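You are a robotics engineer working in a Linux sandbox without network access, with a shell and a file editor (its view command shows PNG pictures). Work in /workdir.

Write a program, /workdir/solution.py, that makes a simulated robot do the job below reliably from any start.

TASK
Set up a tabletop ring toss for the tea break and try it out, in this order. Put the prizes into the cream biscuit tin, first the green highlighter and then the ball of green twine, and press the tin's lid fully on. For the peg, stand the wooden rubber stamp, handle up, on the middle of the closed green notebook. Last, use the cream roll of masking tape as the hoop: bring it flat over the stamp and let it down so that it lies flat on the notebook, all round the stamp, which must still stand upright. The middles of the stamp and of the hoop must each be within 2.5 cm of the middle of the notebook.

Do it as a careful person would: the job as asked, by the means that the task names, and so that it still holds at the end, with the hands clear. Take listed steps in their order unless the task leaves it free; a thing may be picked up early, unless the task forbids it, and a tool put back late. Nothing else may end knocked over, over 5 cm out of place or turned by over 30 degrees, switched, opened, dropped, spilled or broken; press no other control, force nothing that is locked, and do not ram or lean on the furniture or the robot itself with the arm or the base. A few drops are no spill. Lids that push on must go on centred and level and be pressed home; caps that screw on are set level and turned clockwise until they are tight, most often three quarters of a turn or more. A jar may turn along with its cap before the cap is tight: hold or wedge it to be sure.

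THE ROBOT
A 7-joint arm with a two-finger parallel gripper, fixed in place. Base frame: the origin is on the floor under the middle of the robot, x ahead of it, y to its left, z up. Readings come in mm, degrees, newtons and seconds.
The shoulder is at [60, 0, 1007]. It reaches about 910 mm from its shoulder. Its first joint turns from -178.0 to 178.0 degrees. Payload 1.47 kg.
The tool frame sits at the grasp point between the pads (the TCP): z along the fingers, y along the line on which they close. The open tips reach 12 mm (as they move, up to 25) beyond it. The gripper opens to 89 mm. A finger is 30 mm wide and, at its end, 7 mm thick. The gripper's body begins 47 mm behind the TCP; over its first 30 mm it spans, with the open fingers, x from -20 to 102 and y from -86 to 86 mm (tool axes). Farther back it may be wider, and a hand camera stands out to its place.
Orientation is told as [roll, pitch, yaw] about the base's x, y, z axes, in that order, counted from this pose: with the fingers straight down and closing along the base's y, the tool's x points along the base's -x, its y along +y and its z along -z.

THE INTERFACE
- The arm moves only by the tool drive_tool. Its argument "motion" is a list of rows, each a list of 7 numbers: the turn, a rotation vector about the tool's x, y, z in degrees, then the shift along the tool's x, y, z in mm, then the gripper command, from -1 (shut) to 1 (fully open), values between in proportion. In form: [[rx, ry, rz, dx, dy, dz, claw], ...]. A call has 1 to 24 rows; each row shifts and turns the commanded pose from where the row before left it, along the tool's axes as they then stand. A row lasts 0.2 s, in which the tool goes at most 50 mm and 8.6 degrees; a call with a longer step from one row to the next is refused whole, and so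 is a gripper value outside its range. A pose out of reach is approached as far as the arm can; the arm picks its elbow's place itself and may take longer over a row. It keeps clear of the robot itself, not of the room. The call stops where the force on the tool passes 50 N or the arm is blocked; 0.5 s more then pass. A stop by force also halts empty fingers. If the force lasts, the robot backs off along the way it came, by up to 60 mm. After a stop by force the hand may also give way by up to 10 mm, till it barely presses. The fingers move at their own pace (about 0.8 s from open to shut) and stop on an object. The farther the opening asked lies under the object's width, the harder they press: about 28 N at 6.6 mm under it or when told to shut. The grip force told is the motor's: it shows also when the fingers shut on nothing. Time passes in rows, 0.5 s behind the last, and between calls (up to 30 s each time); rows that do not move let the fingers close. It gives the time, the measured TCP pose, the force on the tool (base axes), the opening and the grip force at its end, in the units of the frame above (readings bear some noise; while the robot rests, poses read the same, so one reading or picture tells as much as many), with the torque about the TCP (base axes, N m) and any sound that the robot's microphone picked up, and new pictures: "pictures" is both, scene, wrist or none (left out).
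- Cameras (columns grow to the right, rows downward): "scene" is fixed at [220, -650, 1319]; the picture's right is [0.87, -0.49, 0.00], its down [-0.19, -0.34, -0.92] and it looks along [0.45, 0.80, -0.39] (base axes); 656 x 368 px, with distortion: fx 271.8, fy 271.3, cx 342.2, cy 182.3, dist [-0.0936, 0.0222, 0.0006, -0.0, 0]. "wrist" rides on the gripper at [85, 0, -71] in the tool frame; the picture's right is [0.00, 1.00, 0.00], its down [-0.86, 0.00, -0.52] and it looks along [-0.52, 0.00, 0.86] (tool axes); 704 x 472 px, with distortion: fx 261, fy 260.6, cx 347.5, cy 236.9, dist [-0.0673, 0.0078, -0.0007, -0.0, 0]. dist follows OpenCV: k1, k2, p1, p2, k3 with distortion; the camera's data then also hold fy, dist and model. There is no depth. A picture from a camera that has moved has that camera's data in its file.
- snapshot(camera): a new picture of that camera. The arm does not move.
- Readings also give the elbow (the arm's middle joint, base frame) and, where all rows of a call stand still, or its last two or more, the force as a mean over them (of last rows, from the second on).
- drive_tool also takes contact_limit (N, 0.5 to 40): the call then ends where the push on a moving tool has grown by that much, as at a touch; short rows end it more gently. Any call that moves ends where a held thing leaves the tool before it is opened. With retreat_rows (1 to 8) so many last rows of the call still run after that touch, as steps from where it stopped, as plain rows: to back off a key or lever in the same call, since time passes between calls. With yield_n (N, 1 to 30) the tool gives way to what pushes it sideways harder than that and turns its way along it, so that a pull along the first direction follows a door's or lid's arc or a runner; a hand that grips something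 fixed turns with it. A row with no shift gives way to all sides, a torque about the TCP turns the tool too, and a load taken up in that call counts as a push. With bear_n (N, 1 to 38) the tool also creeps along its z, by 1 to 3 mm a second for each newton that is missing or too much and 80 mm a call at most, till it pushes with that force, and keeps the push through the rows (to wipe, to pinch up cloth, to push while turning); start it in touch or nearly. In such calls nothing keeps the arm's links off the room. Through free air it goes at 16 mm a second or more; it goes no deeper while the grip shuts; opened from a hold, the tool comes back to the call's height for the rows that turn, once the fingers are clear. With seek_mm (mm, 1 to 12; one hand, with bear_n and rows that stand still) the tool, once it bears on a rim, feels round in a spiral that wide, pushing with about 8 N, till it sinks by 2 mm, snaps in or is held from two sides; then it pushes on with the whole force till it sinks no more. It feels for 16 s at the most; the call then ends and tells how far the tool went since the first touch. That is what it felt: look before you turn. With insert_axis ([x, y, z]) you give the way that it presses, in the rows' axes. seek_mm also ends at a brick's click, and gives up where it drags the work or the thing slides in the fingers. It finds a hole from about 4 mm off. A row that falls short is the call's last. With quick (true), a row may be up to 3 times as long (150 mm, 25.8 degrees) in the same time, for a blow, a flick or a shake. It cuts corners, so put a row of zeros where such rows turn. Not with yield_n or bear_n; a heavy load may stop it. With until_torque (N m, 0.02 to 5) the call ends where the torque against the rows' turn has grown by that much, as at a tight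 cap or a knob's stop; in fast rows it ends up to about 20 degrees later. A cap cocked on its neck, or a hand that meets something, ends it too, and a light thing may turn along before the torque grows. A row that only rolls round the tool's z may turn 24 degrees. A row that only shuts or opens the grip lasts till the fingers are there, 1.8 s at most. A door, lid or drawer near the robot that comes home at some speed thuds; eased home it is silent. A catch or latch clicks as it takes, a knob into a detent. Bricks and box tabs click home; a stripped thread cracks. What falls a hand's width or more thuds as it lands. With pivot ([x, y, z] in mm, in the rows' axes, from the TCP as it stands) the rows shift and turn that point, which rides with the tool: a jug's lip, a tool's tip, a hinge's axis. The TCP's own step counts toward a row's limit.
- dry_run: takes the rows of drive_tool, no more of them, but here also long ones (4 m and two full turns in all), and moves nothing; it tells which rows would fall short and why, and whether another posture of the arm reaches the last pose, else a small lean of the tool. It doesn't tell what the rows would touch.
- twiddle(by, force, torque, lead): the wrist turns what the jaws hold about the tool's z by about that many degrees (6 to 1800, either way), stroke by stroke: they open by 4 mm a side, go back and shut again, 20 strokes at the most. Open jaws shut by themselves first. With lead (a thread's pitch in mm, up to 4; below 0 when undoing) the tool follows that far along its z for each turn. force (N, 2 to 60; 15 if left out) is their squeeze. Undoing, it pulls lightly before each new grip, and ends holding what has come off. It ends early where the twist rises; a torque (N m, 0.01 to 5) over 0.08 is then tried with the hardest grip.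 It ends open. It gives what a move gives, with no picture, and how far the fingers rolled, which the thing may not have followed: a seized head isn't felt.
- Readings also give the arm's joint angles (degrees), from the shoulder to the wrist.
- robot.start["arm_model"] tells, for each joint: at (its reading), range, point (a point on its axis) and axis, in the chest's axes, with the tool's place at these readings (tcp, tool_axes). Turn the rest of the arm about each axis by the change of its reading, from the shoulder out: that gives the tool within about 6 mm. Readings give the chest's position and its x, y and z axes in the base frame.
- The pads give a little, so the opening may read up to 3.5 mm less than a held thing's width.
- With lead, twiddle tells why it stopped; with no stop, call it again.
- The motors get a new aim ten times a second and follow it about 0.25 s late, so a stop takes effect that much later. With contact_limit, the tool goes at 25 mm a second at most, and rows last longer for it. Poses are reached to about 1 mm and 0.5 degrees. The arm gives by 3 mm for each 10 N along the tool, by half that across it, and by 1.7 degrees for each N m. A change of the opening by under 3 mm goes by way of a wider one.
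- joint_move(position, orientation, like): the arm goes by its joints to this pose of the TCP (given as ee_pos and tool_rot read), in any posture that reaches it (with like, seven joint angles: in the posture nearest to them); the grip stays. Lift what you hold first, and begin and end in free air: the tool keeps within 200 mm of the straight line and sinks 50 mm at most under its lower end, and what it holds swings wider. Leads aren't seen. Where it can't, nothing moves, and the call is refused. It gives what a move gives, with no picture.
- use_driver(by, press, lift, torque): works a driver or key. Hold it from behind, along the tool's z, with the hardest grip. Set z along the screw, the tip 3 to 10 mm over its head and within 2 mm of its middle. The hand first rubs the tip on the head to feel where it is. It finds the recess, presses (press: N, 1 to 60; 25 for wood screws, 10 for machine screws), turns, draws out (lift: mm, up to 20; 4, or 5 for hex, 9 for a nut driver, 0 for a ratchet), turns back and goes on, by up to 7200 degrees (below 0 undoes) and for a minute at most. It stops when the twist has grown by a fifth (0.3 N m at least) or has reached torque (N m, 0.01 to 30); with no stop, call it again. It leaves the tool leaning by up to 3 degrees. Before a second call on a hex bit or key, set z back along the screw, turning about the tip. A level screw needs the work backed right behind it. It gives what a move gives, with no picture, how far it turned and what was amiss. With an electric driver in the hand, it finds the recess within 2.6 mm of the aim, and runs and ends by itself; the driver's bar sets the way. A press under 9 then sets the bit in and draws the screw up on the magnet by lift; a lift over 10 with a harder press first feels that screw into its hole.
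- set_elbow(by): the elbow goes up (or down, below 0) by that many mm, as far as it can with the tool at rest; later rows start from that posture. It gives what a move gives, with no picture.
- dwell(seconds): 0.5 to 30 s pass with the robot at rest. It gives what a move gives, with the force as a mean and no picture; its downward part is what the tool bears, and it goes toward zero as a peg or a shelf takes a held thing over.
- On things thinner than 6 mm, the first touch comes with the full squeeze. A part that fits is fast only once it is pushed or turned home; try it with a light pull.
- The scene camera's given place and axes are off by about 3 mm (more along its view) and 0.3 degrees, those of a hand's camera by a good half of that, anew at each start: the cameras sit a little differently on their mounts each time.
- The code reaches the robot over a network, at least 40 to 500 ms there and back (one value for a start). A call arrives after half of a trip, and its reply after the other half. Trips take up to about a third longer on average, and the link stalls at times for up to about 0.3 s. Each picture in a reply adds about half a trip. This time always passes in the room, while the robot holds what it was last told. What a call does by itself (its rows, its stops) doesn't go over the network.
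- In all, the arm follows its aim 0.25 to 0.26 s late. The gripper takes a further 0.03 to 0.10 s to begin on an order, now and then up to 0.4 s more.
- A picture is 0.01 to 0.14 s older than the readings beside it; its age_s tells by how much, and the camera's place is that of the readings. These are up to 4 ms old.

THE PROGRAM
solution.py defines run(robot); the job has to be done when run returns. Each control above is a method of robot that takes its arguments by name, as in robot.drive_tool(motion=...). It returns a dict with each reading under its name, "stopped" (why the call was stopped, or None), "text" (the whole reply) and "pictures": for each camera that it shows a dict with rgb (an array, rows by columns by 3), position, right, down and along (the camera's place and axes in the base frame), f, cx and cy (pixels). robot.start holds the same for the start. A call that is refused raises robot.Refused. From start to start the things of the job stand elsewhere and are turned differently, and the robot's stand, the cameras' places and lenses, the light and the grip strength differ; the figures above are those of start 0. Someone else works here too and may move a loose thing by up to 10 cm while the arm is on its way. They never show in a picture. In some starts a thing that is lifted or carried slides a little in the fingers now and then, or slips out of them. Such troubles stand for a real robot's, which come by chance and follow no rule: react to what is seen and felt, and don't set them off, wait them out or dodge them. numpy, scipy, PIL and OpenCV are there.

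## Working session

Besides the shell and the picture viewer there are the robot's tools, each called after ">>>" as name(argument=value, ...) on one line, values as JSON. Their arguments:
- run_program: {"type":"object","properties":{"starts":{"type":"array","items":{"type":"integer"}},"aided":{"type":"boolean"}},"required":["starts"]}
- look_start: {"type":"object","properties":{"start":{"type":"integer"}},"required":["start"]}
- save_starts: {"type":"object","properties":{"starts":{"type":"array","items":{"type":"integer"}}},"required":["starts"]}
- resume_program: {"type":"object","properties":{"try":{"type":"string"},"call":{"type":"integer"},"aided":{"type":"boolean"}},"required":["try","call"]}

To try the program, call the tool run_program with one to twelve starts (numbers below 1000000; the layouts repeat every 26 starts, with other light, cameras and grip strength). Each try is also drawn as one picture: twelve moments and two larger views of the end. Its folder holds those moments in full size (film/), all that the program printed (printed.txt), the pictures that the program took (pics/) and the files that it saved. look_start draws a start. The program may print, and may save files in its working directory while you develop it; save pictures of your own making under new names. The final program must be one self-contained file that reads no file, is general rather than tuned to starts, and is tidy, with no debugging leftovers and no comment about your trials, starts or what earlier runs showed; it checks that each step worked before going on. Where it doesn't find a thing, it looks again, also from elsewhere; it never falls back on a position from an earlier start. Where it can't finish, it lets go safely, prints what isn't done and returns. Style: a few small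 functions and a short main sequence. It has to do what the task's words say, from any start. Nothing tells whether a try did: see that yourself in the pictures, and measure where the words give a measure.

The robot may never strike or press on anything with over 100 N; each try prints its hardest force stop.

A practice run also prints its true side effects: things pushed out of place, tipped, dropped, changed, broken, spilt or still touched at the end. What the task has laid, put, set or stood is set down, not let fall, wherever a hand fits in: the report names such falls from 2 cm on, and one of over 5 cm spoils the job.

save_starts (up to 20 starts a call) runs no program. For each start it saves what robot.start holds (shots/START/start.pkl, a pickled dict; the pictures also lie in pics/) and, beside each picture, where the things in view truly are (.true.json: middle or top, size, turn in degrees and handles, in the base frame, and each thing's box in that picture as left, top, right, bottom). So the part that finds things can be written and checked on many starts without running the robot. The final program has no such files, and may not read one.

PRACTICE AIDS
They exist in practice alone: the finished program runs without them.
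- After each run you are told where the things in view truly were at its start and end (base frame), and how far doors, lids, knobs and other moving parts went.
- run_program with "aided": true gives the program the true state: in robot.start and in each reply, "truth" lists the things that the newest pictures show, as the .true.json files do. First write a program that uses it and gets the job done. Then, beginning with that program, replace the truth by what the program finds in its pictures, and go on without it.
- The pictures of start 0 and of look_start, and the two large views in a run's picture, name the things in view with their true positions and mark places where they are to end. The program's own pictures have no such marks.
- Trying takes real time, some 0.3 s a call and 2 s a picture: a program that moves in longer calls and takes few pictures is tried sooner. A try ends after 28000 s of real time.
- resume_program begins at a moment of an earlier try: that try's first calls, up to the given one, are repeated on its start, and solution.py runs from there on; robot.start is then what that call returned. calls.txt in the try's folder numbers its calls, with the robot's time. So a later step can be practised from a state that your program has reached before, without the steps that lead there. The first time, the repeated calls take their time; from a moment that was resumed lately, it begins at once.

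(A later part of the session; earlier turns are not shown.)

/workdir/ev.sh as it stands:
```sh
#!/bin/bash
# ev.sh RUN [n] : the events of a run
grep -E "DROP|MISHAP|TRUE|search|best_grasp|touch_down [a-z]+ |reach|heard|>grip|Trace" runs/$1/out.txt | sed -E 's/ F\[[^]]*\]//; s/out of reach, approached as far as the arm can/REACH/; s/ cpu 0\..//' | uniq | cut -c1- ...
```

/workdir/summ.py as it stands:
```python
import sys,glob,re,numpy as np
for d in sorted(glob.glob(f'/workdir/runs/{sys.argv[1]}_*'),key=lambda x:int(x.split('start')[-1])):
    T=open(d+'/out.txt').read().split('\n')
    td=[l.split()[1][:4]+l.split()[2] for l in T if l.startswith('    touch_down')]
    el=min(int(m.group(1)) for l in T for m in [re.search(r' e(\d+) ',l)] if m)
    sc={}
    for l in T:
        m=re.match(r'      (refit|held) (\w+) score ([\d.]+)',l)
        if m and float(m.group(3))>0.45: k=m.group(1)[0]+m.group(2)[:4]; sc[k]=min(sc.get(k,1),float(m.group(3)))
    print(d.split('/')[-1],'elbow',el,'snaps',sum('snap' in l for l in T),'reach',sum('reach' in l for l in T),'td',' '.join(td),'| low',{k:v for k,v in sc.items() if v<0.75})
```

>>> run_program(starts=[61,62,63,64,65,66,67,68,69])

```text
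start 61: the program ran to its end; ended at 256 s after 144 calls; force stops 0; side effects: none; picture: runs/026_start61/film.png
truly, at the start (base frame, mm): highlighter middle [190.0, 506.0, 758.0], turned 42.0 degrees; biscuit tin middle [418.0, 580.0, 792.0], turned -54.0 degrees; ball of twine middle [259.0, 342.0, 785.0], turned -118.0 degrees; rubber stamp middle [664.0, 431.0, 789.0], turned -45.0 degrees; notebook middle [452.0, 283.0, 756.0], turned -45.0 degrees; masking tape middle [738.0, 63.0, 762.0], turned -21.0 degrees; lid middle [134.0, 644.0, 767.0], turned -45.0 degrees
truly, at the end (base frame, mm): biscuit tin middle [418.0, 580.0, 792.0], turned -54.0 degrees; rubber stamp middle [457.0, 283.0, 802.0], turned -1.0 degrees; notebook middle [452.0, 283.0, 756.0], turned -45.0 degrees; masking tape middle [457.0, 283.0, 775.0], turned -29.0 degrees; order card middle [707.0, 283.0, 750.0], turned -43.0 degrees; lid middle [418.0, 580.0, 838.0], turned -74.0 degrees; ink pad middle [816.0, 173.0, 757.0], turned -45.0 degrees
truly, parts that move: top green box blank left dust flap turns from 90 (shut) to 0 (open) degrees: 0 at the start, 0 to 0 on the way, 0 at the end; desk fan speed dial turns from 0 (shut) to 120 (open) degrees: 0 at the start, 0 to 0 on the way, 0 at the end; top green box blank tuck flap turns from 90 (shut) to 0 (open) degrees: -0.1 at the start, -0.1 to -0.1 on the way, -0.1 at the end; desk fan vanes turns from 0 (shut) to 180 (open) degrees: -0 at the start, -0 to -0 on the way, -0 at the end; green box blank tuck flap turns from 90 (shut) to 0 (open) degrees: 0 at the start, -0.1 to 0 on the way, -0.1 at the end; top green box blank left back hook flap turns from 90 (shut) to 0 (open) degrees: -0 at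 the start, -0 to -0 on the way, -0 at the end; green box blank left back hook flap turns from 90 (shut) to 0 (open) degrees: -0 at the start, -0 to -0 on the way, -0 at the end; green box blank left back hook flap turns from 90 (shut) to 0 (open) degrees: -0 at the start, -0 to -0 on the way, -0 at the end
The ring toss is set up and tried out.

start 62: the program ran to its end; ended at 234 s after 135 calls; force stops 0; side effects: none; picture: runs/026_start62/film.png
truly, at the start (base frame, mm): highlighter middle [254.0, 247.0, 758.0], turned 151.0 degrees; biscuit tin middle [415.0, 499.0, 792.0], turned 60.0 degrees; ball of twine middle [184.0, 374.0, 785.0], turned 128.0 degrees; rubber stamp middle [611.0, 405.0, 789.0], turned -45.0 degrees; notebook middle [466.0, 197.0, 756.0], turned -29.0 degrees; masking tape middle [763.0, -92.0, 762.0], turned -84.0 degrees; lid middle [134.0, 573.0, 767.0], turned -45.0 degrees
truly, at the end (base frame, mm): biscuit tin middle [416.0, 500.0, 792.0], turned 60.0 degrees; rubber stamp middle [469.0, 196.0, 802.0], turned -13.0 degrees; notebook middle [466.0, 197.0, 756.0], turned -29.0 degrees; masking tape middle [468.0, 197.0, 775.0], turned -91.0 degrees; order card middle [707.0, 212.0, 750.0], turned -43.0 degrees; lid middle [416.0, 500.0, 838.0], turned -135.0 degrees; ink pad middle [816.0, 102.0, 757.0], turned -45.0 degrees
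truly, parts that move: top green box blank left dust flap turns from 90 (shut) to 0 (open) degrees: 0 at the start, 0 to 0 on the way, 0 at the end; desk fan speed dial turns from 0 (shut) to 120 (open) degrees: 0 at the start, 0 to 0 on the way, 0 at the end; desk fan vanes turns from 0 (shut) to 180 (open) degrees: -0 at the start, -0 to -0 on the way, -0 at the end; top green box blank tuck flap turns from 90 (shut) to 0 (open) degrees: -0.1 at the start, -0.1 to -0.1 on the way, -0.1 at the end; green box blank tuck flap turns from 90 (shut) to 0 (open) degrees: -0.1 at the start, -0.1 to -0.1 on the way, -0.1 at the end; green box blank tuck flap turns from 90 (shut) to 0 (open) degrees: 0 at the start, 0 to 0 on the way, 0 at the end; green box blank tuck flap turns from 90 (shut) to 0 (open) degrees: 0 at the start, 0 to 0 on the way, 0 at the end; green box blank tuck flap turns from 90 (shut) to 0 (open) degrees: -0 at the start, -0 to -0 on the way, -0 at the end
The ring toss is set up and tried out.

start 63: the program ran to its end; ended at 260 s after 149 calls; force stops 0; side effects: none; picture: runs/026_start63/film.png
truly, at the start (base frame, mm): highlighter middle [472.0, 34.0, 758.0], turned -93.0 degrees; biscuit tin middle [726.0, 59.0, 792.0], turned -163.0 degrees; ball of twine middle [532.0, 151.0, 785.0], turned 176.0 degrees; rubber stamp middle [879.0, -79.0, 789.0], turned -90.0 degrees; notebook middle [571.0, -238.0, 756.0], turned 13.0 degrees; masking tape middle [496.0, -543.0, 762.0], turned 31.0 degrees
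truly, at the end (base frame, mm): biscuit tin middle [724.0, 58.0, 792.0], turned -163.0 degrees; rubber stamp middle [574.0, -236.0, 802.0], turned -63.0 degrees; notebook middle [571.0, -238.0, 756.0], turned 13.0 degrees; masking tape middle [573.0, -237.0, 775.0], turned 28.0 degrees; order card middle [750.0, -350.0, 750.0], turned -88.0 degrees; lid middle [724.0, 58.0, 838.0], turned 118.0 degrees; ink pad middle [749.0, -505.0, 757.0], turned -90.0 degrees
truly, parts that move: top green box blank left dust flap turns from 90 (shut) to 0 (open) degrees: 0 at the start, 0 to 0 on the way, 0 at the end; desk fan speed dial turns from 0 (shut) to 120 (open) degrees: 0 at the start, 0 to 0 on the way, 0 at the end; top green box blank tuck flap turns from 90 (shut) to 0 (open) degrees: -0.1 at the start, -0.1 to -0.1 on the way, -0.1 at the end; green box blank tuck flap turns from 90 (shut) to 0 (open) degrees: 0 at the start, 0 to 0 on the way, 0 at the end; green box blank tuck flap turns from 90 (shut) to 0 (open) degrees: 0 at the start, 0 to 0 on the way, 0 at the end; green box blank tuck flap turns from 90 (shut) to 0 (open) degrees: -0 at the start, -0 to -0 on the way, -0 at the end; desk fan vanes turns from 0 (shut) to 180 (open) degrees: -0 at the start, -0 to -0 on the way, -0 at the end; top green box blank left back hook flap turns from 90 (shut) to 0 (open) degrees: -0 at the start, -0 to -0 on the way, -0 at the end
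Mishap: stopped in row 2: the held thing left the tool; the commanded pose is now the measured one
The ring toss is set up and tried out.

start 64: the program ran to its end; ended at 310 s after 157 calls; force stops 0; side effects: none; picture: runs/026_start64/film.png
truly, at the start (base frame, mm): highlighter middle [260.0, 359.0, 758.0], turned -148.0 degrees; biscuit tin middle [457.0, 489.0, 792.0], turned -50.0 degrees; ball of twine middle [344.0, 315.0, 785.0], turned -94.0 degrees; rubber stamp middle [747.0, 291.0, 789.0], turned -45.0 degrees; notebook middle [477.0, 198.0, 756.0], turned -32.0 degrees; masking tape middle [685.0, -104.0, 762.0], turned 23.0 degrees; lid middle [134.0, 573.0, 767.0], turned -45.0 degrees; top green box blank tuck flap middle [237.0, 750.0, 758.0], turned to -0.1 degrees (shut 90.0, open 0.0); green box blank tuck flap middle [237.0, 750.0, 757.0], turned to -0.1 degrees (shut 90.0, open 0.0); green box blank tuck flap middle [230.0, 753.0, 754.0], turned to 0.0 degrees (shut 90.0, open 0.0); green box blank tuck flap middle [229.0, 761.0, 756.0], turned to -0.0 degrees (shut 90.0, open 0.0)
truly, at the end (base frame, mm): biscuit tin middle [459.0, 492.0, 792.0], turned -50.0 degrees; rubber stamp middle [480.0, 199.0, 802.0], turned -14.0 degrees; notebook middle [477.0, 198.0, 756.0], turned -32.0 degrees; masking tape middle [479.0, 197.0, 775.0], turned 17.0 degrees; order card middle [707.0, 212.0, 750.0], turned -43.0 degrees; lid middle [459.0, 492.0, 838.0], turned 15.0 degrees; ink pad middle [816.0, 102.0, 757.0], turned -45.0 degrees
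truly, parts that move: top green box blank tuck flap turns from 90 (shut) to 0 (open) degrees: -0.1 at the start, -0.1 to -0.1 on the way, -0.1 at the end; green box blank tuck flap turns from 90 (shut) to 0 (open) degrees: -0.1 at the start, -0.1 to -0.1 on the way, -0.1 at the end; green box blank tuck flap turns from 90 (shut) to 0 (open) degrees: 0 at the start, 0 to 0 on the way, 0 at the end; green box blank tuck flap turns from 90 (shut) to 0 (open) degrees: -0 at the start, -0 to -0 on the way, -0 at the end; desk fan speed dial turns from 0 (shut) to 120 (open) degrees: 0 at the start, 0 to 0 on the way, 0 at the end; desk fan vanes turns from 0 (shut) to 180 (open) degrees: -0 at the start, -0 to -0 on the way, -0 at the end; top green box blank left dust flap turns from 90 (shut) to 0 (open) degrees: 0 at the start, 0 to 0 on the way, 0 at the end; green box blank left dust flap turns from 90 (shut) to 0 (open) degrees: 0 at the start, 0 to 0 on the way, 0 at the end
Mishap: stopped in row 4: the held thing left the tool; the commanded pose is now the measured one
Mishap: stopped in row 1: the held thing left the tool; the commanded pose is now the measured one
The ring toss is set up and tried out.

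start 65: the program ran to its end; ended at 300 s after 148 calls; force stops 0; side effects: none; picture: runs/026_start65/film.png
truly, at the start (base frame, mm): highlighter middle [210.0, 448.0, 758.0], turned -130.0 degrees; biscuit tin middle [457.0, 523.0, 792.0], turned 129.0 degrees; ball of twine middle [269.0, 270.0, 785.0], turned 51.0 degrees; rubber stamp middle [604.0, 285.0, 789.0], turned -45.0 degrees; notebook middle [428.0, 163.0, 756.0], turned 47.0 degrees; masking tape middle [708.0, 12.0, 762.0], turned 155.0 degrees
truly, at the end (base frame, mm): biscuit tin middle [457.0, 524.0, 792.0], turned 129.0 degrees; rubber stamp middle [431.0, 165.0, 802.0], turned -104.0 degrees; notebook middle [428.0, 163.0, 756.0], turned 47.0 degrees; masking tape middle [431.0, 166.0, 775.0], turned -127.0 degrees; order card middle [707.0, 212.0, 750.0], turned -43.0 degrees; lid middle [457.0, 524.0, 838.0], turned -137.0 degrees
truly, parts that move: desk fan speed dial turns from 0 (shut) to 120 (open) degrees: 0 at the start, 0 to 0 on the way, 0 at the end; top green box blank left dust flap turns from 90 (shut) to 0 (open) degrees: 0 at the start, 0 to 0 on the way, 0 at the end; desk fan vanes turns from 0 (shut) to 180 (open) degrees: -0 at the start, -0 to -0 on the way, -0 at the end; top green box blank left back hook flap turns from 90 (shut) to 0 (open) degrees: -0 at the start, -0 to -0 on the way, -0 at the end; green box blank left back hook flap turns from 90 (shut) to 0 (open) degrees: -0 at the start, -0 to -0 on the way, -0 at the end; top green box blank tuck flap turns from 90 (shut) to 0 (open) degrees: -0.1 at the start, -0.1 to -0.1 on the way, -0.1 at the end; green box blank left back hook flap turns from 90 (shut) to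 0 (open) degrees: -0 at the start, -0 to -0 on the way, -0 at the end; green box blank tuck flap turns from 90 (shut) to 0 (open) degrees: 0 at the start, -0.1 to 0 on the way, 0 at the end
Mishap: the highlighter is no longer where it was
The ring toss is set up and tried out.

start 66: the program ran to its end; ended at 307 s after 150 calls; force stops 0; side effects: none; picture: runs/026_start66/film.png
truly, at the start (base frame, mm): highlighter middle [278.0, 356.0, 758.0], turned 35.0 degrees; biscuit tin middle [466.0, 523.0, 792.0], turned -45.0 degrees; ball of twine middle [332.0, 296.0, 785.0], turned -34.0 degrees; rubber stamp middle [694.0, 162.0, 789.0], turned -45.0 degrees; notebook middle [541.0, 257.0, 756.0], turned -62.0 degrees; masking tape middle [764.0, -113.0, 762.0], turned 18.0 degrees
truly, at the end (base frame, mm): biscuit tin middle [464.0, 523.0, 792.0], turned -45.0 degrees; rubber stamp middle [543.0, 256.0, 802.0], turned -1.0 degrees; notebook middle [541.0, 257.0, 756.0], turned -62.0 degrees; masking tape middle [541.0, 257.0, 775.0], turned 23.0 degrees; lid middle [464.0, 523.0, 838.0], turned -135.0 degrees; order card middle [778.0, 212.0, 750.0], turned -43.0 degrees; desk fan speed dial middle [746.0, 548.0, 797.0], turned to 0.0 degrees (shut 0.0, open 120.0)
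truly, parts that move: top green box blank left dust flap turns from 90 (shut) to 0 (open) degrees: 0 at the start, 0 to 0 on the way, 0 at the end; top green box blank tuck flap turns from 90 (shut) to 0 (open) degrees: -0.1 at the start, -0.1 to -0.1 on the way, -0.1 at the end; green box blank tuck flap turns from 90 (shut) to 0 (open) degrees: -0.1 at the start, -0.1 to -0.1 on the way, -0.1 at the end; green box blank tuck flap turns from 90 (shut) to 0 (open) degrees: 0 at the start, 0 to 0 on the way, 0 at the end; green box blank tuck flap turns from 90 (shut) to 0 (open) degrees: 0 at the start, 0 to 0 on the way, 0 at the end; green box blank tuck flap turns from 90 (shut) to 0 (open) degrees: -0 at the start, -0 to -0 on the way, -0 at the end; desk fan speed dial turns from 0 (shut) to 120 (open) degrees: 0 at the start, 0 to 0 on the way, 0 at the end; green box blank tuck flap turns from 90 (shut) to 0 (open) degrees: 0 at the start, 0 to 0 on the way, 0 at the end
Mishap: stopped in row 10: the held thing left the tool; the commanded pose is now the measured one
The ring toss is set up and tried out.

start 67: the program ran to its end; ended at 203 s after 119 calls; force stops 0; side effects: none; picture: runs/026_start67/film.png
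truly, at the start (base frame, mm): highlighter middle [196.0, 431.0, 758.0], turned -116.0 degrees; biscuit tin middle [431.0, 559.0, 792.0], turned -45.0 degrees; ball of twine middle [324.0, 342.0, 785.0], turned -153.0 degrees; rubber stamp middle [610.0, 508.0, 789.0], turned -45.0 degrees; notebook middle [444.0, 211.0, 756.0], turned -42.0 degrees; masking tape middle [621.0, 331.0, 762.0], turned -68.0 degrees; lid middle [170.0, 608.0, 767.0], turned -45.0 degrees
truly, at the end (base frame, mm): biscuit tin middle [432.0, 561.0, 792.0], turned -45.0 degrees; rubber stamp middle [448.0, 211.0, 802.0], turned -14.0 degrees; notebook middle [444.0, 211.0, 756.0], turned -42.0 degrees; masking tape middle [449.0, 211.0, 775.0], turned -111.0 degrees; order card middle [742.0, 247.0, 750.0], turned -43.0 degrees; lid middle [432.0, 561.0, 838.0], turned -73.0 degrees
truly, parts that move: top green box blank left dust flap turns from 90 (shut) to 0 (open) degrees: 0 at the start, 0 to 0 on the way, 0 at the end; top green box blank tuck flap turns from 90 (shut) to 0 (open) degrees: -0.1 at the start, -0.1 to -0.1 on the way, -0.1 at the end; desk fan speed dial turns from 0 (shut) to 120 (open) degrees: 0 at the start, 0 to 0 on the way, 0 at the end; green box blank tuck flap turns from 90 (shut) to 0 (open) degrees: 0 at the start, 0 to 0 on the way, 0 at the end; green box blank tuck flap turns from 90 (shut) to 0 (open) degrees: 0 at the start, 0 to 0 on the way, 0 at the end; green box blank tuck flap turns from 90 (shut) to 0 (open) degrees: -0 at the start, -0 to -0 on the way, -0 at the end; top green box blank left back hook flap turns from 90 (shut) to 0 (open) degrees: -0 at the start, -0 to -0 on the way, -0 at the end; green box blank left back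 hook flap turns from 90 (shut) to 0 (open) degrees: -0 at the start, -0 to -0 on the way, -0 at the end
The ring toss is set up and tried out.

start 68: the program ran to its end; ended at 200 s after 124 calls; force stops 0; side effects: none; picture: runs/026_start68/film.png
truly, at the start (base frame, mm): highlighter middle [467.0, 122.0, 758.0], turned 31.0 degrees; biscuit tin middle [678.0, 78.0, 792.0], turned -4.0 degrees; ball of twine middle [513.0, -8.0, 785.0], turned 17.0 degrees; rubber stamp middle [830.0, -304.0, 789.0], turned -90.0 degrees; notebook middle [559.0, -295.0, 756.0], turned 11.0 degrees; masking tape middle [511.0, -506.0, 762.0], turned -83.0 degrees
truly, at the end (base frame, mm): biscuit tin middle [700.0, 156.0, 792.0], turned -3.0 degrees; rubber stamp middle [560.0, -296.0, 802.0], turned -61.0 degrees; notebook middle [559.0, -295.0, 756.0], turned 11.0 degrees; masking tape middle [562.0, -294.0, 775.0], turned -98.0 degrees; order card middle [700.0, -350.0, 750.0], turned -88.0 degrees; ink pad middle [699.0, -505.0, 757.0], turned -90.0 degrees; ink pad lid middle [771.0, -505.0, 752.0], turned to 180.0 degrees (shut 0.0, open 180.0); round sticker middle [846.0, -397.0, 751.0], turned -90.0 degrees; round sticker middle [846.0, -435.0, 751.0], turned -90.0 degrees; backing card of the stickers middle [865.0, -435.0, 750.0], turned -90.0 degrees; round sticker middle [846.0, -473.0, 751.0], turned -90.0 degrees; round sticker middle [884.0, -397.0, 751.0], turned -90.0 degrees
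truly, parts that move: top green box blank left dust flap turns from 90 (shut) to 0 (open) degrees: 0 at the start, 0 to 0 on the way, 0 at the end; top green box blank tuck flap turns from 90 (shut) to 0 (open) degrees: -0.1 at the start, -0.1 to -0.1 on the way, -0.1 at the end; desk fan speed dial turns from 0 (shut) to 120 (open) degrees: 0 at the start, 0 to 0 on the way, 0 at the end; green box blank tuck flap turns from 90 (shut) to 0 (open) degrees: 0 at the start, 0 to 0 on the way, 0 at the end; green box blank tuck flap turns from 90 (shut) to 0 (open) degrees: 0 at the start, 0 to 0 on the way, 0 at the end; green box blank tuck flap turns from 90 (shut) to 0 (open) degrees: -0 at the start, -0 to -0 on the way, -0 at the end; green box blank tuck flap turns from 90 (shut) to 0 (open) degrees: 0 at the start, 0 to 0 on the way, 0 at the end; top green box blank left back hook flap turns from 90 (shut) to 0 (open) degrees: -0 at the start, -0 to -0 on the way, -0 at the end
The ring toss is set up and tried out.

start 69: the program ran to its end; ended at 324 s after 168 calls; force stops 0; side effects: none; picture: runs/026_start69/film.png
truly, at the start (base frame, mm): highlighter middle [312.0, 417.0, 758.0], turned -166.0 degrees; biscuit tin middle [466.0, 523.0, 792.0], turned -45.0 degrees; ball of twine middle [360.0, 332.0, 785.0], turned -45.0 degrees; rubber stamp middle [564.0, 361.0, 789.0], turned -45.0 degrees; notebook middle [504.0, 190.0, 756.0], turned -177.0 degrees; masking tape middle [723.0, -74.0, 762.0], turned 55.0 degrees
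truly, at the end (base frame, mm): biscuit tin middle [467.0, 526.0, 792.0], turned -45.0 degrees; rubber stamp middle [500.0, 192.0, 802.0], turned -15.0 degrees; notebook middle [504.0, 190.0, 756.0], turned -177.0 degrees; masking tape middle [500.0, 192.0, 775.0], turned 48.0 degrees; lid middle [467.0, 526.0, 838.0], turned -6.0 degrees; order card middle [778.0, 212.0, 750.0], turned -43.0 degrees
truly, parts that move: top green box blank left dust flap turns from 90 (shut) to 0 (open) degrees: 0 at the start, 0 to 0 on the way, 0 at the end; top green box blank tuck flap turns from 90 (shut) to 0 (open) degrees: -0.1 at the start, -0.1 to -0.1 on the way, -0.1 at the end; green box blank tuck flap turns from 90 (shut) to 0 (open) degrees: 0 at the start, 0 to 0 on the way, 0 at the end; green box blank tuck flap turns from 90 (shut) to 0 (open) degrees: -0 at the start, -0 to -0 on the way, -0 at the end; desk fan speed dial turns from 0 (shut) to 120 (open) degrees: 0 at the start, 0 to 0 on the way, 0 at the end; top green box blank left back hook flap turns from 90 (shut) to 0 (open) degrees: -0 at the start, -0 to -0 on the way, -0 at the end; green box blank tuck flap turns from 90 (shut) to 0 (open) degrees: 0 at the start, 0 to 0 on the way, 0 at the end; green box blank left back hook flap turns from 90 (shut) to 0 (open) degrees: -0 at the start, -0 to -0 on the way, -0 at the end
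Mishap: the twine doesn't come to rest at the right height
Mishap: the twine is no longer where it was
The ring toss is set up and tried out.
```

```bash
cd /workdir && python3 summ.py 026; for s in 63 64 66 69; do echo == $s; ./ev.sh 026_start$s 70 150 | tail -n +8; done
```

```text
026_start61 elbow 1153 snaps 1 reach 0 td high-0.1 twin0.6 lid2.1 stam0.3 tape19.9 tape1.2 | low {}
026_start62 elbow 1169 snaps 1 reach 0 td high2.1 twin0.2 lid1.2 stam1.2 tape0.9 | low {}
026_start63 elbow 1089 snaps 1 reach 0 td high3.0 twin0.1 lid2.6 stam1.1 tape0.1 | low {'rtin': 0.7}
026_start64 elbow 1171 snaps 1 reach 0 td high3.2 twin0.0 lid16.1 stam1.8 tape2.7 | low {}
026_start65 elbow 1154 snaps 1 reach 0 td high2.2 twin0.1 lid1.1 stam0.4 tape-0.2 | low {'htwin': 0.73}
026_start66 elbow 1165 snaps 1 reach 0 td high2.6 twin0.2 lid0.4 stam0.2 tape2.7 | low {'rtin': 0.7}
026_start67 elbow 1166 snaps 1 reach 0 td high1.1 twin0.1 lid12.7 stam0.1 tape0.3 | low {}
026_start68 elbow 1091 snaps 1 reach 0 td high0.8 twin-0.1 lid1.2 stam0.1 tape-0.1 | low {}
026_start69 elbow 1147 snaps 1 reach 0 td high1.5 twin12.3 twin12.7 twin12.6 twin12.7 twin-0.0 lid12.9 stam0.3 tape-0.4 | low {}
== 63
    search tin True [724.1  60.  750. ] tilt 0
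    best_grasp highlighter cost 17.5 choice 17 cpu 5.0
  t50.1 stow_highlighter>move>pick>grip n1 p[470.9, 23.9, 779.7] w16.9 f28.1 q[37, 12, -36, 140, 32, 33, -112] e1284  
MISHAP stopped in row 2: the held thing left the tool; the commanded pose is now the measured one
    search highlighter True [486.4  25.3 750. ] tilt 0
    best_grasp highlighter cost 17.9 choice 17 cpu 6.4
  t86.3 stow_highlighter>move>pick>grip n1 p[487.1, 15.7, 779.4] w16.9 f27.6 q[19, 13, -19, 137, 27, 34, -113] e1282  
    touch_down highlighter 3.0
  t102.1 stow_highlighter>move>place>let_go>grip n1 p[701.8, 67.9, 785.7] w27.6 f0.1 q[14, 45, -16, 85, 32, 51, -93] e1179  
    best_grasp twine cost 14.6 choice 88 cpu 6.8
  t127.9 stow_twine>move>pick>grip n1 p[532.4, 151.9, 793.0] w72.6 f27.8 q[36, 16, -10, 140, 48, -2, -40] e1273  
    touch_down twine 0.1
  t144.8 stow_twine>move>place>let_go>grip n1 p[759.5, 51.2, 797.1] w84.7 f0.2 q[34, 50, -34, 91, 36, 25, -2] e1161  
    best_grasp lid cost 11.6 choice 29
  t164.7 close_tin>pick>grip n1 p[599.8, 299.8, 799.1] w20.9 f27.9 q[36, 36, -15, 99, 45, 44, -97] e1214  
    touch_down lid 2.6
  t181.7 close_tin>press n2 p[719.0, 67.8, 869.5] w20.9 f28.3 q[53, 58, -62, 82, 30, 57, 59] e1144 STOP ['the tool went since the first touch: [-0.2, 
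  t183.3 close_tin>let_go>grip n1 p[719.9, 68.1, 869.2] w43.7 f0.1 q[53, 58, -62, 81, 30, 57, 59] e1142  
    best_grasp stamp cost 7.8 choice 7
  t202.8 stand_stamp>move>pick>grip n1 p[873.5, -77.0, 817.7] w30.6 f27.7 q[11, 65, -25, 63, 48, 19, -28] e1091  
    touch_down stamp 1.1
  t216.3 stand_stamp>move>place>let_go>grip n1 p[568.1, -238.5, 831.9] w44.0 f0.1 q[-23, 21, -10, 120, 67, 37, -111] e1260  
    best_grasp tape cost 0.8 choice 16
  t238.1 ring_stamp>move>pick>grip n1 p[454.8, -562.0, 781.7] w21.7 f28.1 q[-61, 44, 12, 106, 31, -12, -37] e1184  
    touch_down tape 0.1
  t255.7 ring_stamp>move>place>let_go>grip n1 p[530.3, -253.3, 796.7] w29.5 f0.0 q[39, 43, -52, 131, 62, 0, -2] e1194  
== 64
    best_grasp highlighter cost 11.2 choice 17 cpu 2.0
  t49.6 stow_highlighter>move>pick>grip n1 p[253.0, 357.3, 779.2] w16.0 f28.1 q[54, 6, 8, 149, -18, 17, 47] e1292  
    touch_down highlighter 3.2
  t69.8 stow_highlighter>move>place>let_go>grip n1 p[432.1, 477.6, 786.3] w27.6 f0.0 q[41, 38, 9, 95, 11, 47, -94] e1208  
    search tin True [455.3 490.3 750. ] tilt 0
    best_grasp twine cost 13.8 choice 88 cpu 1.8
  t96.8 stow_twine>move>pick>grip n1 p[343.5, 316.8, 791.8] w72.4 f27.3 q[51, 6, -3, 158, -2, -9, 2] e1293  
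MISHAP stopped in row 4: the held thing left the tool; the commanded pose is now the measured one
    search twine True [342.1 328.1 750. ] tilt 0
    search tin True [456.5 492.1 750. ] tilt 0
    best_grasp twine cost 14.6 choice 108 cpu 2.1
  t129.5 stow_twine>move>pick>grip n1 p[342.6, 327.6, 793.3] w72.2 f27.7 q[73, 8, -21, 146, 72, 14, -96] e1293  
    touch_down twine 0.0
  t147.8 stow_twine>move>place>let_go>grip n1 p[482.2, 514.0, 797.2] w83.6 f0.1 q[69, 39, -18, 103, 29, 17, -19] e1203  
    best_grasp lid cost 6.1 choice 18
  t170.4 close_tin>pick>grip n1 p[131.6, 569.1, 798.0] w21.2 f28.1 q[90, 25, -6, 122, 8, 16, -6] e1253  
MISHAP stopped in row 1: the held thing left the tool; the commanded pose is now the measured one
    search lid True [131.2 577.4 750. ] tilt 0
    search tin True [456.3 491.4 750. ] tilt 0
    best_grasp lid cost 7.7 choice 13
  t202.2 close_tin>pick>grip n1 p[129.6, 572.0, 797.8] w20.8 f28.0 q[80, 26, 5, 117, -29, 24, 56] e1246  
    touch_down lid 16.1
  t220.9 close_tin>press n2 p[461.2, 489.1, 870.7] w20.5 f27.8 q[28, 34, 23, 91, 4, 51, -70] e1220 STOP ['the tool went since the first touch: [0.1, 0
  t223.2 close_tin>let_go>grip n1 p[461.2, 489.1, 870.6] w44.0 f0.1 q[28, 34, 23, 91, 4, 51, -70] e1220  
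    best_grasp stamp cost 3.9 choice 7
  t243.9 stand_stamp>move>pick>grip n1 p[741.0, 290.1, 818.0] w31.0 f27.5 q[20, 46, 2, 95, -14, 0, 12] e1171  
    touch_down stamp 1.8
  t258.3 stand_stamp>move>place>let_go>grip n1 p[476.6, 194.4, 832.9] w44.0 f0.1 q[-59, 27, 66, 153, -39, -11, -14] e1258  
    best_grasp tape cost 1.6 choice 17
  t282.7 ring_stamp>move>pick>grip n1 p[682.4, -57.1, 782.6] w22.1 f28.0 q[-33, 38, 24, 108, -118, 10, 106] e1206  
    touch_down tape 2.7
  t303.9 ring_stamp>move>place>let_go>grip n1 p[480.0, 242.6, 799.7] w29.5 f0.2 q[-4, 18, 41, 138, -100, 38, 134] e1277  
== 66
    best_grasp highlighter cost 32.2 choice 15 cpu 3.1
  t57.3 stow_highlighter>move>pick>grip n1 p[254.9, 341.0, 780.3] w16.1 f27.9 q[27, 5, 32, 152, -25, 16, 46] e1297  
    touch_down highlighter 2.6
  t78.4 stow_highlighter>move>place>let_go>grip n1 p[462.9, 494.6, 784.9] w27.6 f0.0 q[25, 46, 28, 90, -10, 45, -69] e1178  
    best_grasp twine cost 20.0 choice 88 cpu 2.8
  t107.5 stow_twine>move>pick>grip n1 p[331.9, 296.8, 793.0] w72.0 f28.0 q[39, 3, 10, 162, 8, -10, -6] e1299  
    touch_down twine 0.2
  t128.3 stow_twine>move>place>let_go>grip n1 p[500.7, 543.6, 797.3] w84.0 f0.1 q[41, 44, 13, 91, -38, 26, 47] e1183  
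    search tin True [464.5 524.  750. ] tilt 0
    best_grasp lid cost 7.3 choice 19
  t153.5 close_tin>pick>grip n1 p[200.3, 565.7, 797.6] w20.8 f28.0 q[47, 29, 27, 120, -44, 15, 33] e1236  
    touch_down lid 0.4
  t174.7 close_tin>press n2 p[460.5, 527.3, 869.6] w20.3 f27.8 q[51, 48, 14, 63, -28, 75, 81] e1165 STOP ['the tool went since the first touch: [0.3, 
  t177.0 close_tin>let_go>grip n1 p[460.6, 527.4, 870.0] w44.3 f0.3 q[51, 48, 14, 63, -28, 75, 81] e1165  
    best_grasp stamp cost 3.5 choice 7
  t200.1 stand_stamp>move>pick>grip n1 p[689.7, 164.1, 817.3] w31.2 f27.5 q[16, 33, -1, 119, -2, -12, 2] e1223  
    touch_down stamp 0.2
  t216.5 stand_stamp>move>place>let_go>grip n1 p[540.0, 252.4, 830.6] w43.6 f0.1 q[-38, 34, 56, 137, -28, -5, -24] e1233  
    best_grasp tape cost 0.6 choice 16
  t242.2 ring_stamp>move>pick>grip n1 p[746.6, -154.4, 782.8] w21.6 f27.6 q[-24, 47, 5, 98, -55, -6, 44] e1169  
MISHAP stopped in row 10: the held thing left the tool; the commanded pose is now the measured one
    search tape True [698.8  -7.4 752.7] tilt 0 cpu 4.9
    best_grasp tape cost 0.6 choice 16
  t282.4 ring_stamp>move>pick>grip n1 p[690.9, -54.3, 785.0] w21.0 f27.7 q[-15, 37, 13, 121, 14, -17, -21] e1213  
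    touch_down tape 2.7
  t301.3 ring_stamp>move>place>let_go>grip n1 p[533.1, 212.8, 798.2] w30.2 f0.0 q[71, 30, -29, 137, 57, -19, -10] e1239  
== 69
    best_grasp highlighter cost 13.4 choice 17 cpu 3.4
  t45.8 stow_highlighter>move>pick>grip n1 p[303.1, 415.1, 778.4] w17.0 f28.3 q[28, 21, 32, 130, -38, 30, 77] e1266  
    touch_down highlighter 1.5
  t64.8 stow_highlighter>move>place>let_go>grip n1 p[442.5, 517.5, 783.8] w27.4 f0.0 q[16, 54, 46, 86, -32, 50, -52] e1147  
    best_grasp twine cost 15.5 choice 88 cpu 8.3
  t93.7 stow_twine>move>pick>grip n1 p[360.2, 333.3, 793.4] w72.5 f27.7 q[44, 10, -7, 148, -56, -6, 47] e1287  
    touch_down twine 12.3
    touch_down twine 12.7
    touch_down twine 12.6
MISHAP the twine doesn't come to rest at the right height
    touch_down twine 12.7
  t138.3 recover>put_back>let_go>grip n1 p[361.5, 333.9, 806.0] w83.7 f0.0 q[27, 8, 11, 148, -54, -2, 47] e1288  
    best_grasp twine cost 15.3 choice 108 cpu 7.4
MISHAP the twine is no longer where it was
    search twine True [309.5 399.9 750. ] tilt 0
    best_grasp twine cost 13.8 choice 88 cpu 5.3
  t196.5 stow_twine>move>pick>grip n1 p[308.6, 402.2, 794.3] w72.5 f27.2 q[56, 12, 0, 148, -10, -6, 8] e1282  
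    touch_down twine -0.0
  t214.8 stow_twine>move>place>let_go>grip n1 p[497.4, 541.7, 798.2] w83.7 f0.0 q[55, 43, -4, 93, -21, 23, 43] e1187  
    best_grasp lid cost 7.4 choice 19
  t232.2 close_tin>pick>grip n1 p[202.2, 564.9, 798.3] w20.8 f28.4 q[59, 27, 15, 122, -27, 10, 21] e1246  
    touch_down lid 12.9
  t246.2 close_tin>press n2 p[470.7, 518.3, 869.2] w20.8 f28.2 q[17, 43, 38, 86, -4, 48, -68] e1192 STOP ['the tool went since the first touch: [0.2, 
  t247.8 close_tin>let_go>grip n1 p[470.7, 518.3, 869.2] w43.6 f0.1 q[17, 43, 38, 86, -4, 48, -68] e1192  
    best_grasp stamp cost 4.7 choice 7
  t265.3 stand_stamp>move>pick>grip n1 p[558.5, 360.0, 818.6] w30.5 f27.6 q[47, 31, -20, 123, -44, -17, 45] e1235  
    touch_down stamp 0.3
  t276.9 stand_stamp>move>place>let_go>grip n1 p[498.2, 188.0, 832.0] w43.5 f0.1 q[-70, 54, 74, 141, -65, 14, -15] e1168  
    best_grasp tape cost 1.0 choice 16
  t299.2 ring_stamp>move>pick>grip n1 p[709.4, -117.2, 782.7] w22.6 f27.5 q[-47, 48, 34, 101, -106, 9, 78] e1170  
    touch_down tape -0.4
  t318.6 ring_stamp>move>place>let_go>grip n1 p[481.6, 151.0, 795.5] w29.5 f0.2 q[-36, 18, 62, 145, -104, 40, 131] e1277  
```

View /workdir/runs/026_start61/film.png

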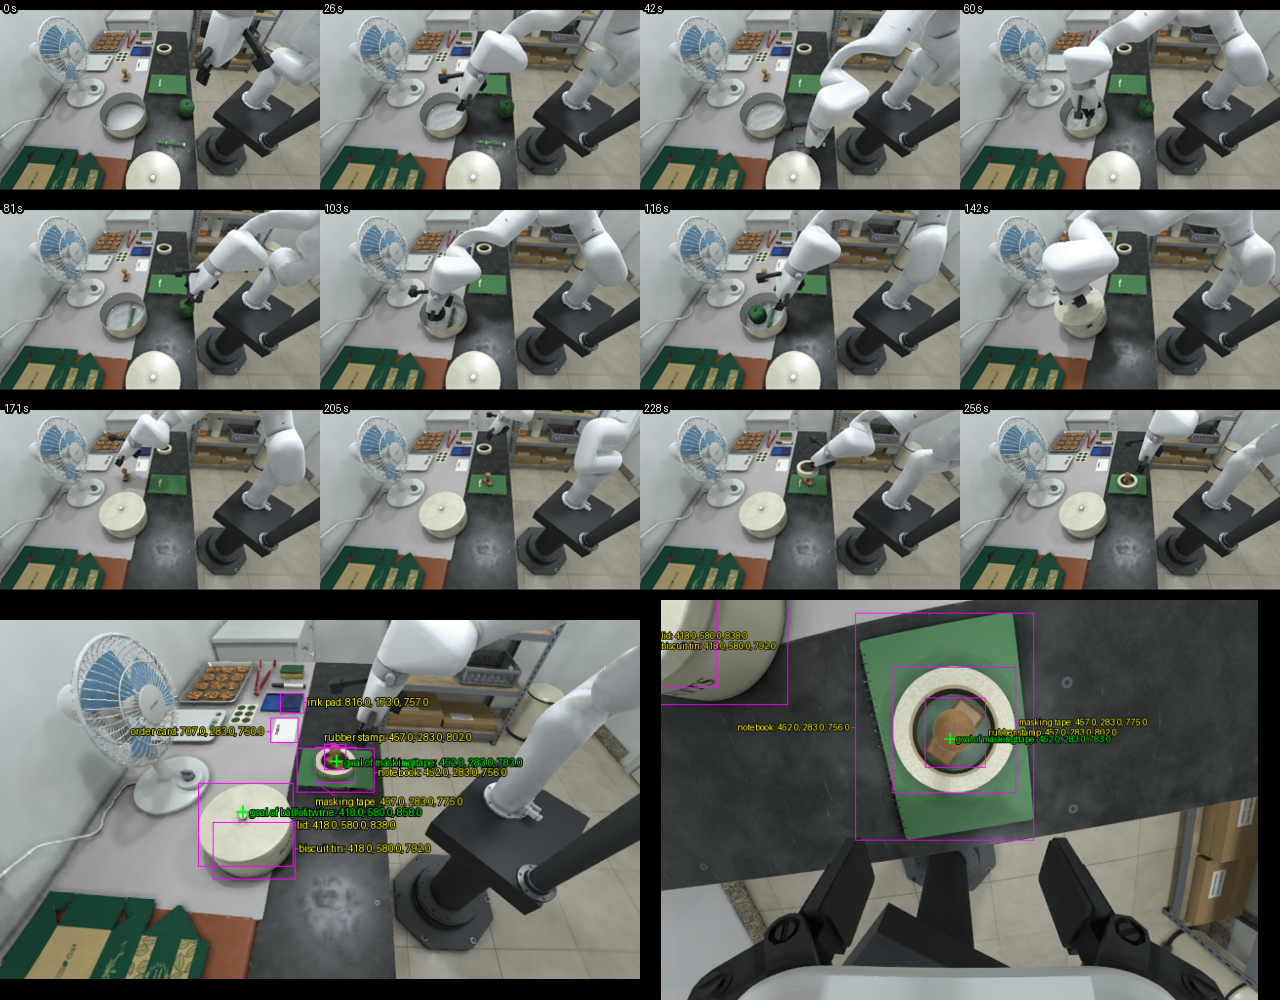

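```bash
cd /workdir && grep -n "ring_stamp\|held tape\|refit stamp\|touch_down tape" runs/026_start61/out.txt | tail -42 | cut -c1-230
```

```text
134:      refit stamp score 1.00 share 1.00 at [665.6 431.2 750. ] moved [-0.1  1.9  0. ] turned 1.9 tilt 0.0
139:      refit stamp score 1.00 share 1.00 at [664.6 430.9 750. ] moved [-1.  -0.3  0. ] turned 0.7 tilt 0.0
142:      refit stamp score 1.00 share 1.00 at [664.8 430.7 750. ] moved [ 0.2 -0.1  0. ] turned 0.1 tilt 0.0
146:      refit stamp score 1.00 share 0.95 at [664.7 430.6 750. ] moved [-0.  -0.2  0. ] turned 0.3 tilt 0.0
166:      refit stamp score 1.00 share 1.00 at [458.1 280.7 763. ] moved [ 1.5 -1.4  0. ] turned 0.1 tilt 0.0
168:  VIEW 33 ring_stamp>move>seen_in_place>find
172:  VIEW 34 ring_stamp>move>pick>aim_at
175:  VIEW 35 ring_stamp>move>pick>aim_at
179:  VIEW 36 ring_stamp>move>pick>aim_at
181:  t219.4 ring_stamp>move>pick>grip n1 p[733.7, 17.4, 781.7] F[-0.8, 1.0, 2.7] w22.5 f27.2 q[-1, 43, -7, 104, -61, -13, 54] e1183  
186:  VIEW 37 ring_stamp>move>place>bring>check_load
187:      held tape score 0.98 share 0.70 at [456.1 282.8 859.9] moved [-2.5  0.3  2.7] turned 0.2 tilt 0.2
188:      refit stamp score 1.00 share 0.49 at [457.4 280.9 763. ] moved [-0.7  0.2  0. ] turned 1.4 tilt 0.0
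191:  VIEW 38 ring_stamp>move>place>bring>check_load
192:      held tape score 0.99 share 0.71 at [455.8 281.6 796. ] moved [0.1 0.2 2.6] turned 0.2 tilt 0.3
193:      refit stamp score 0.99 share 0.64 at [457.2 281.2 763. ] moved [-0.2  0.4  0. ] turned 1.1 tilt 0.0
196:    touch_down tape 19.9 cpu 0.0
198:  VIEW 39 ring_stamp>move>place>bring>check_load
199:      held tape score 0.99 share 0.72 at [460.7 280.8 859.6] moved [3.1 0.5 2.2] turned 3.9 tilt 4.0
200:      refit stamp score 1.00 share 0.50 at [457.4 280.8 763. ] moved [ 0.2 -0.5  0. ] turned 1.4 tilt 0.0
203:  VIEW 40 ring_stamp>move>place>bring>check_load
204:      held tape score 0.96 share 0.72 at [459.8 282.3 791.4] moved [ 1.5 -0.   1.7] turned 2.9 tilt 2.9
205:      refit stamp score 0.98 share 0.70 at [457.3 281.4 763. ] moved [-0.1  0.7  0. ] turned 0.2 tilt 0.0
209:    touch_down tape 1.2 cpu 0.0
210:  t251.2 ring_stamp>move>place>let_go>grip n1 p[448.5, 237.8, 797.6] F[0.0, 0.0, 0.1] w29.6 f0.0 q[106, 27, -71, 150, -27, -5, 72] e1261  
213:  VIEW 41 ring_stamp>move>seen_in_place>find
215:      refit stamp score 1.00 share 1.00 at [458.8 282.7 763. ] moved [1.5 1.3 0. ] turned 0.9 tilt 0.0
```

```bash
cd /workdir && sed -n 183,216p runs/026_start61/out.txt | cut -c1-330
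```

```text
  t221.9 pick>rise>go n1 p[733.6, 18.0, 814.0] F[-0.3, 1.1, -1.8] w22.5 f28.3 q[-11, 39, 5, 106, -62, -6, 50] e1203  
  t225.7 bring>travel>go n11 p[450.0, 235.6, 886.8] F[-1.0, 0.2, -0.4] w22.5 f27.8 q[142, 25, -107, 154, -30, 2, 70] e1279  
  t226.7 bring>travel>go n1 p[448.8, 238.8, 889.1] F[-0.7, 1.1, -0.5] w22.5 f27.7 q[144, 25, -108, 153, -30, 4, 70] e1280  
  VIEW 37 ring_stamp>move>place>bring>check_load
      held tape score 0.98 share 0.70 at [456.1 282.8 859.9] moved [-2.5  0.3  2.7] turned 0.2 tilt 0.2
      refit stamp score 1.00 share 0.49 at [457.4 280.9 763. ] moved [-0.7  0.2  0. ] turned 1.4 tilt 0.0
  t228.3 bring>come_down>go n1 p[448.2, 237.8, 888.7] F[-0.3, -0.7, -0.7] w22.5 f27.6 q[144, 25, -108, 153, -29, 4, 71] e1279  
  t231.8 place>bring>come_down n13 p[447.3, 237.4, 825.1] F[-0.3, 0.2, -0.9] w22.5 f27.7 q[120, 33, -83, 154, -28, -9, 77] e1249  
  VIEW 38 ring_stamp>move>place>bring>check_load
      held tape score 0.99 share 0.71 at [455.8 281.6 796. ] moved [0.1 0.2 2.6] turned 0.2 tilt 0.3
      refit stamp score 0.99 share 0.64 at [457.2 281.2 763. ] moved [-0.2  0.4  0. ] turned 1.1 tilt 0.0
  t233.4 touch_down>come_down>go n1 p[449.7, 237.0, 825.8] F[0.5, 0.0, -1.3] w22.5 f27.8 q[119, 33, -83, 154, -28, -10, 76] e1247  
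  t236.3 touch_down>come_down n24 p[451.3, 237.7, 814.8] F[-0.4, -0.2, -0.3] w21.9 f27.9 q[116, 36, -79, 154, -28, -12, 77] e1243 STOP 
    touch_down tape 19.9 cpu 0.0
  t237.7 bring>travel>go n3 p[450.0, 236.1, 889.3] F[-0.1, -0.2, -1.2] w21.9 f27.7 q[143, 25, -108, 154, -28, 3, 68] e1281  
  VIEW 39 ring_stamp>move>place>bring>check_load
      held tape score 0.99 share 0.72 at [460.7 280.8 859.6] moved [3.1 0.5 2.2] turned 3.9 tilt 4.0
      refit stamp score 1.00 share 0.50 at [457.4 280.8 763. ] moved [ 0.2 -0.5  0. ] turned 1.4 tilt 0.0
  t239.3 bring>come_down>go n1 p[447.8, 236.8, 890.0] F[0.4, -0.3, -0.5] w21.9 f27.4 q[148, 20, -112, 151, -26, 10, 66] e1289  
  t242.7 place>bring>come_down n13 p[449.1, 238.1, 822.8] F[0.0, 0.0, -0.8] w21.7 f27.9 q[117, 27, -81, 152, -28, -3, 73] e1268  
  VIEW 40 ring_stamp>move>place>bring>check_load
      held tape score 0.96 share 0.72 at [459.8 282.3 791.4] moved [ 1.5 -0.   1.7] turned 2.9 tilt 2.9
      refit stamp score 0.98 share 0.70 at [457.3 281.4 763. ] moved [-0.1  0.7  0. ] turned 0.2 tilt 0.0
  t244.3 touch_down>come_down>go n1 p[445.8, 237.2, 824.2] F[-0.7, 0.2, -1.7] w21.7 f27.6 q[117, 23, -81, 151, -28, 0, 71] e1273  
  t245.3 touch_down>come_down>go n1 p[448.7, 236.6, 822.8] F[0.1, -0.2, -0.3] w21.7 f28.0 q[116, 23, -80, 151, -28, 1, 71] e1272  
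  t250.0 touch_down>come_down n24 p[448.5, 237.9, 797.6] F[-0.5, -0.1, 0.0] w21.7 f28.7 q[106, 27, -71, 150, -27, -5, 72] e1261 STOP 
    touch_down tape 1.2 cpu 0.0
  t251.2 ring_stamp>move>place>let_go>grip n1 p[448.5, 237.8, 797.6] F[0.0, 0.0, 0.1] w29.6 f0.0 q[106, 27, -71, 150, -27, -5, 72] e1261  
  t252.8 let_go>rise>go n4 p[447.0, 238.3, 890.6] F[-0.5, 0.3, 0.5] w29.6 f0.1 q[152, 18, -116, 150, -23, 14, 61] e1293  
  t255.7 find>travel>go n7 p[401.6, 241.7, 908.6] F[-0.5, -0.3, -0.5] w88.9 f0.1 q[175, 20, -139, 148, 23, 33, -16] e1297  
  VIEW 41 ring_stamp>move>seen_in_place>find
      refit notebook score 0.99 share 1.00 at [456.8 281.6 750. ] moved [0.  0.2 0. ] turned 0.0 tilt 0.0
      refit stamp score 1.00 share 1.00 at [458.8 282.7 763. ] moved [1.5 1.3 0. ] turned 0.9 tilt 0.0
      refit tape score 1.00 share 1.00 at [459.  282.6 763. ] moved [1.7 1.2 0. ] turned 0.9 tilt 0.0
```

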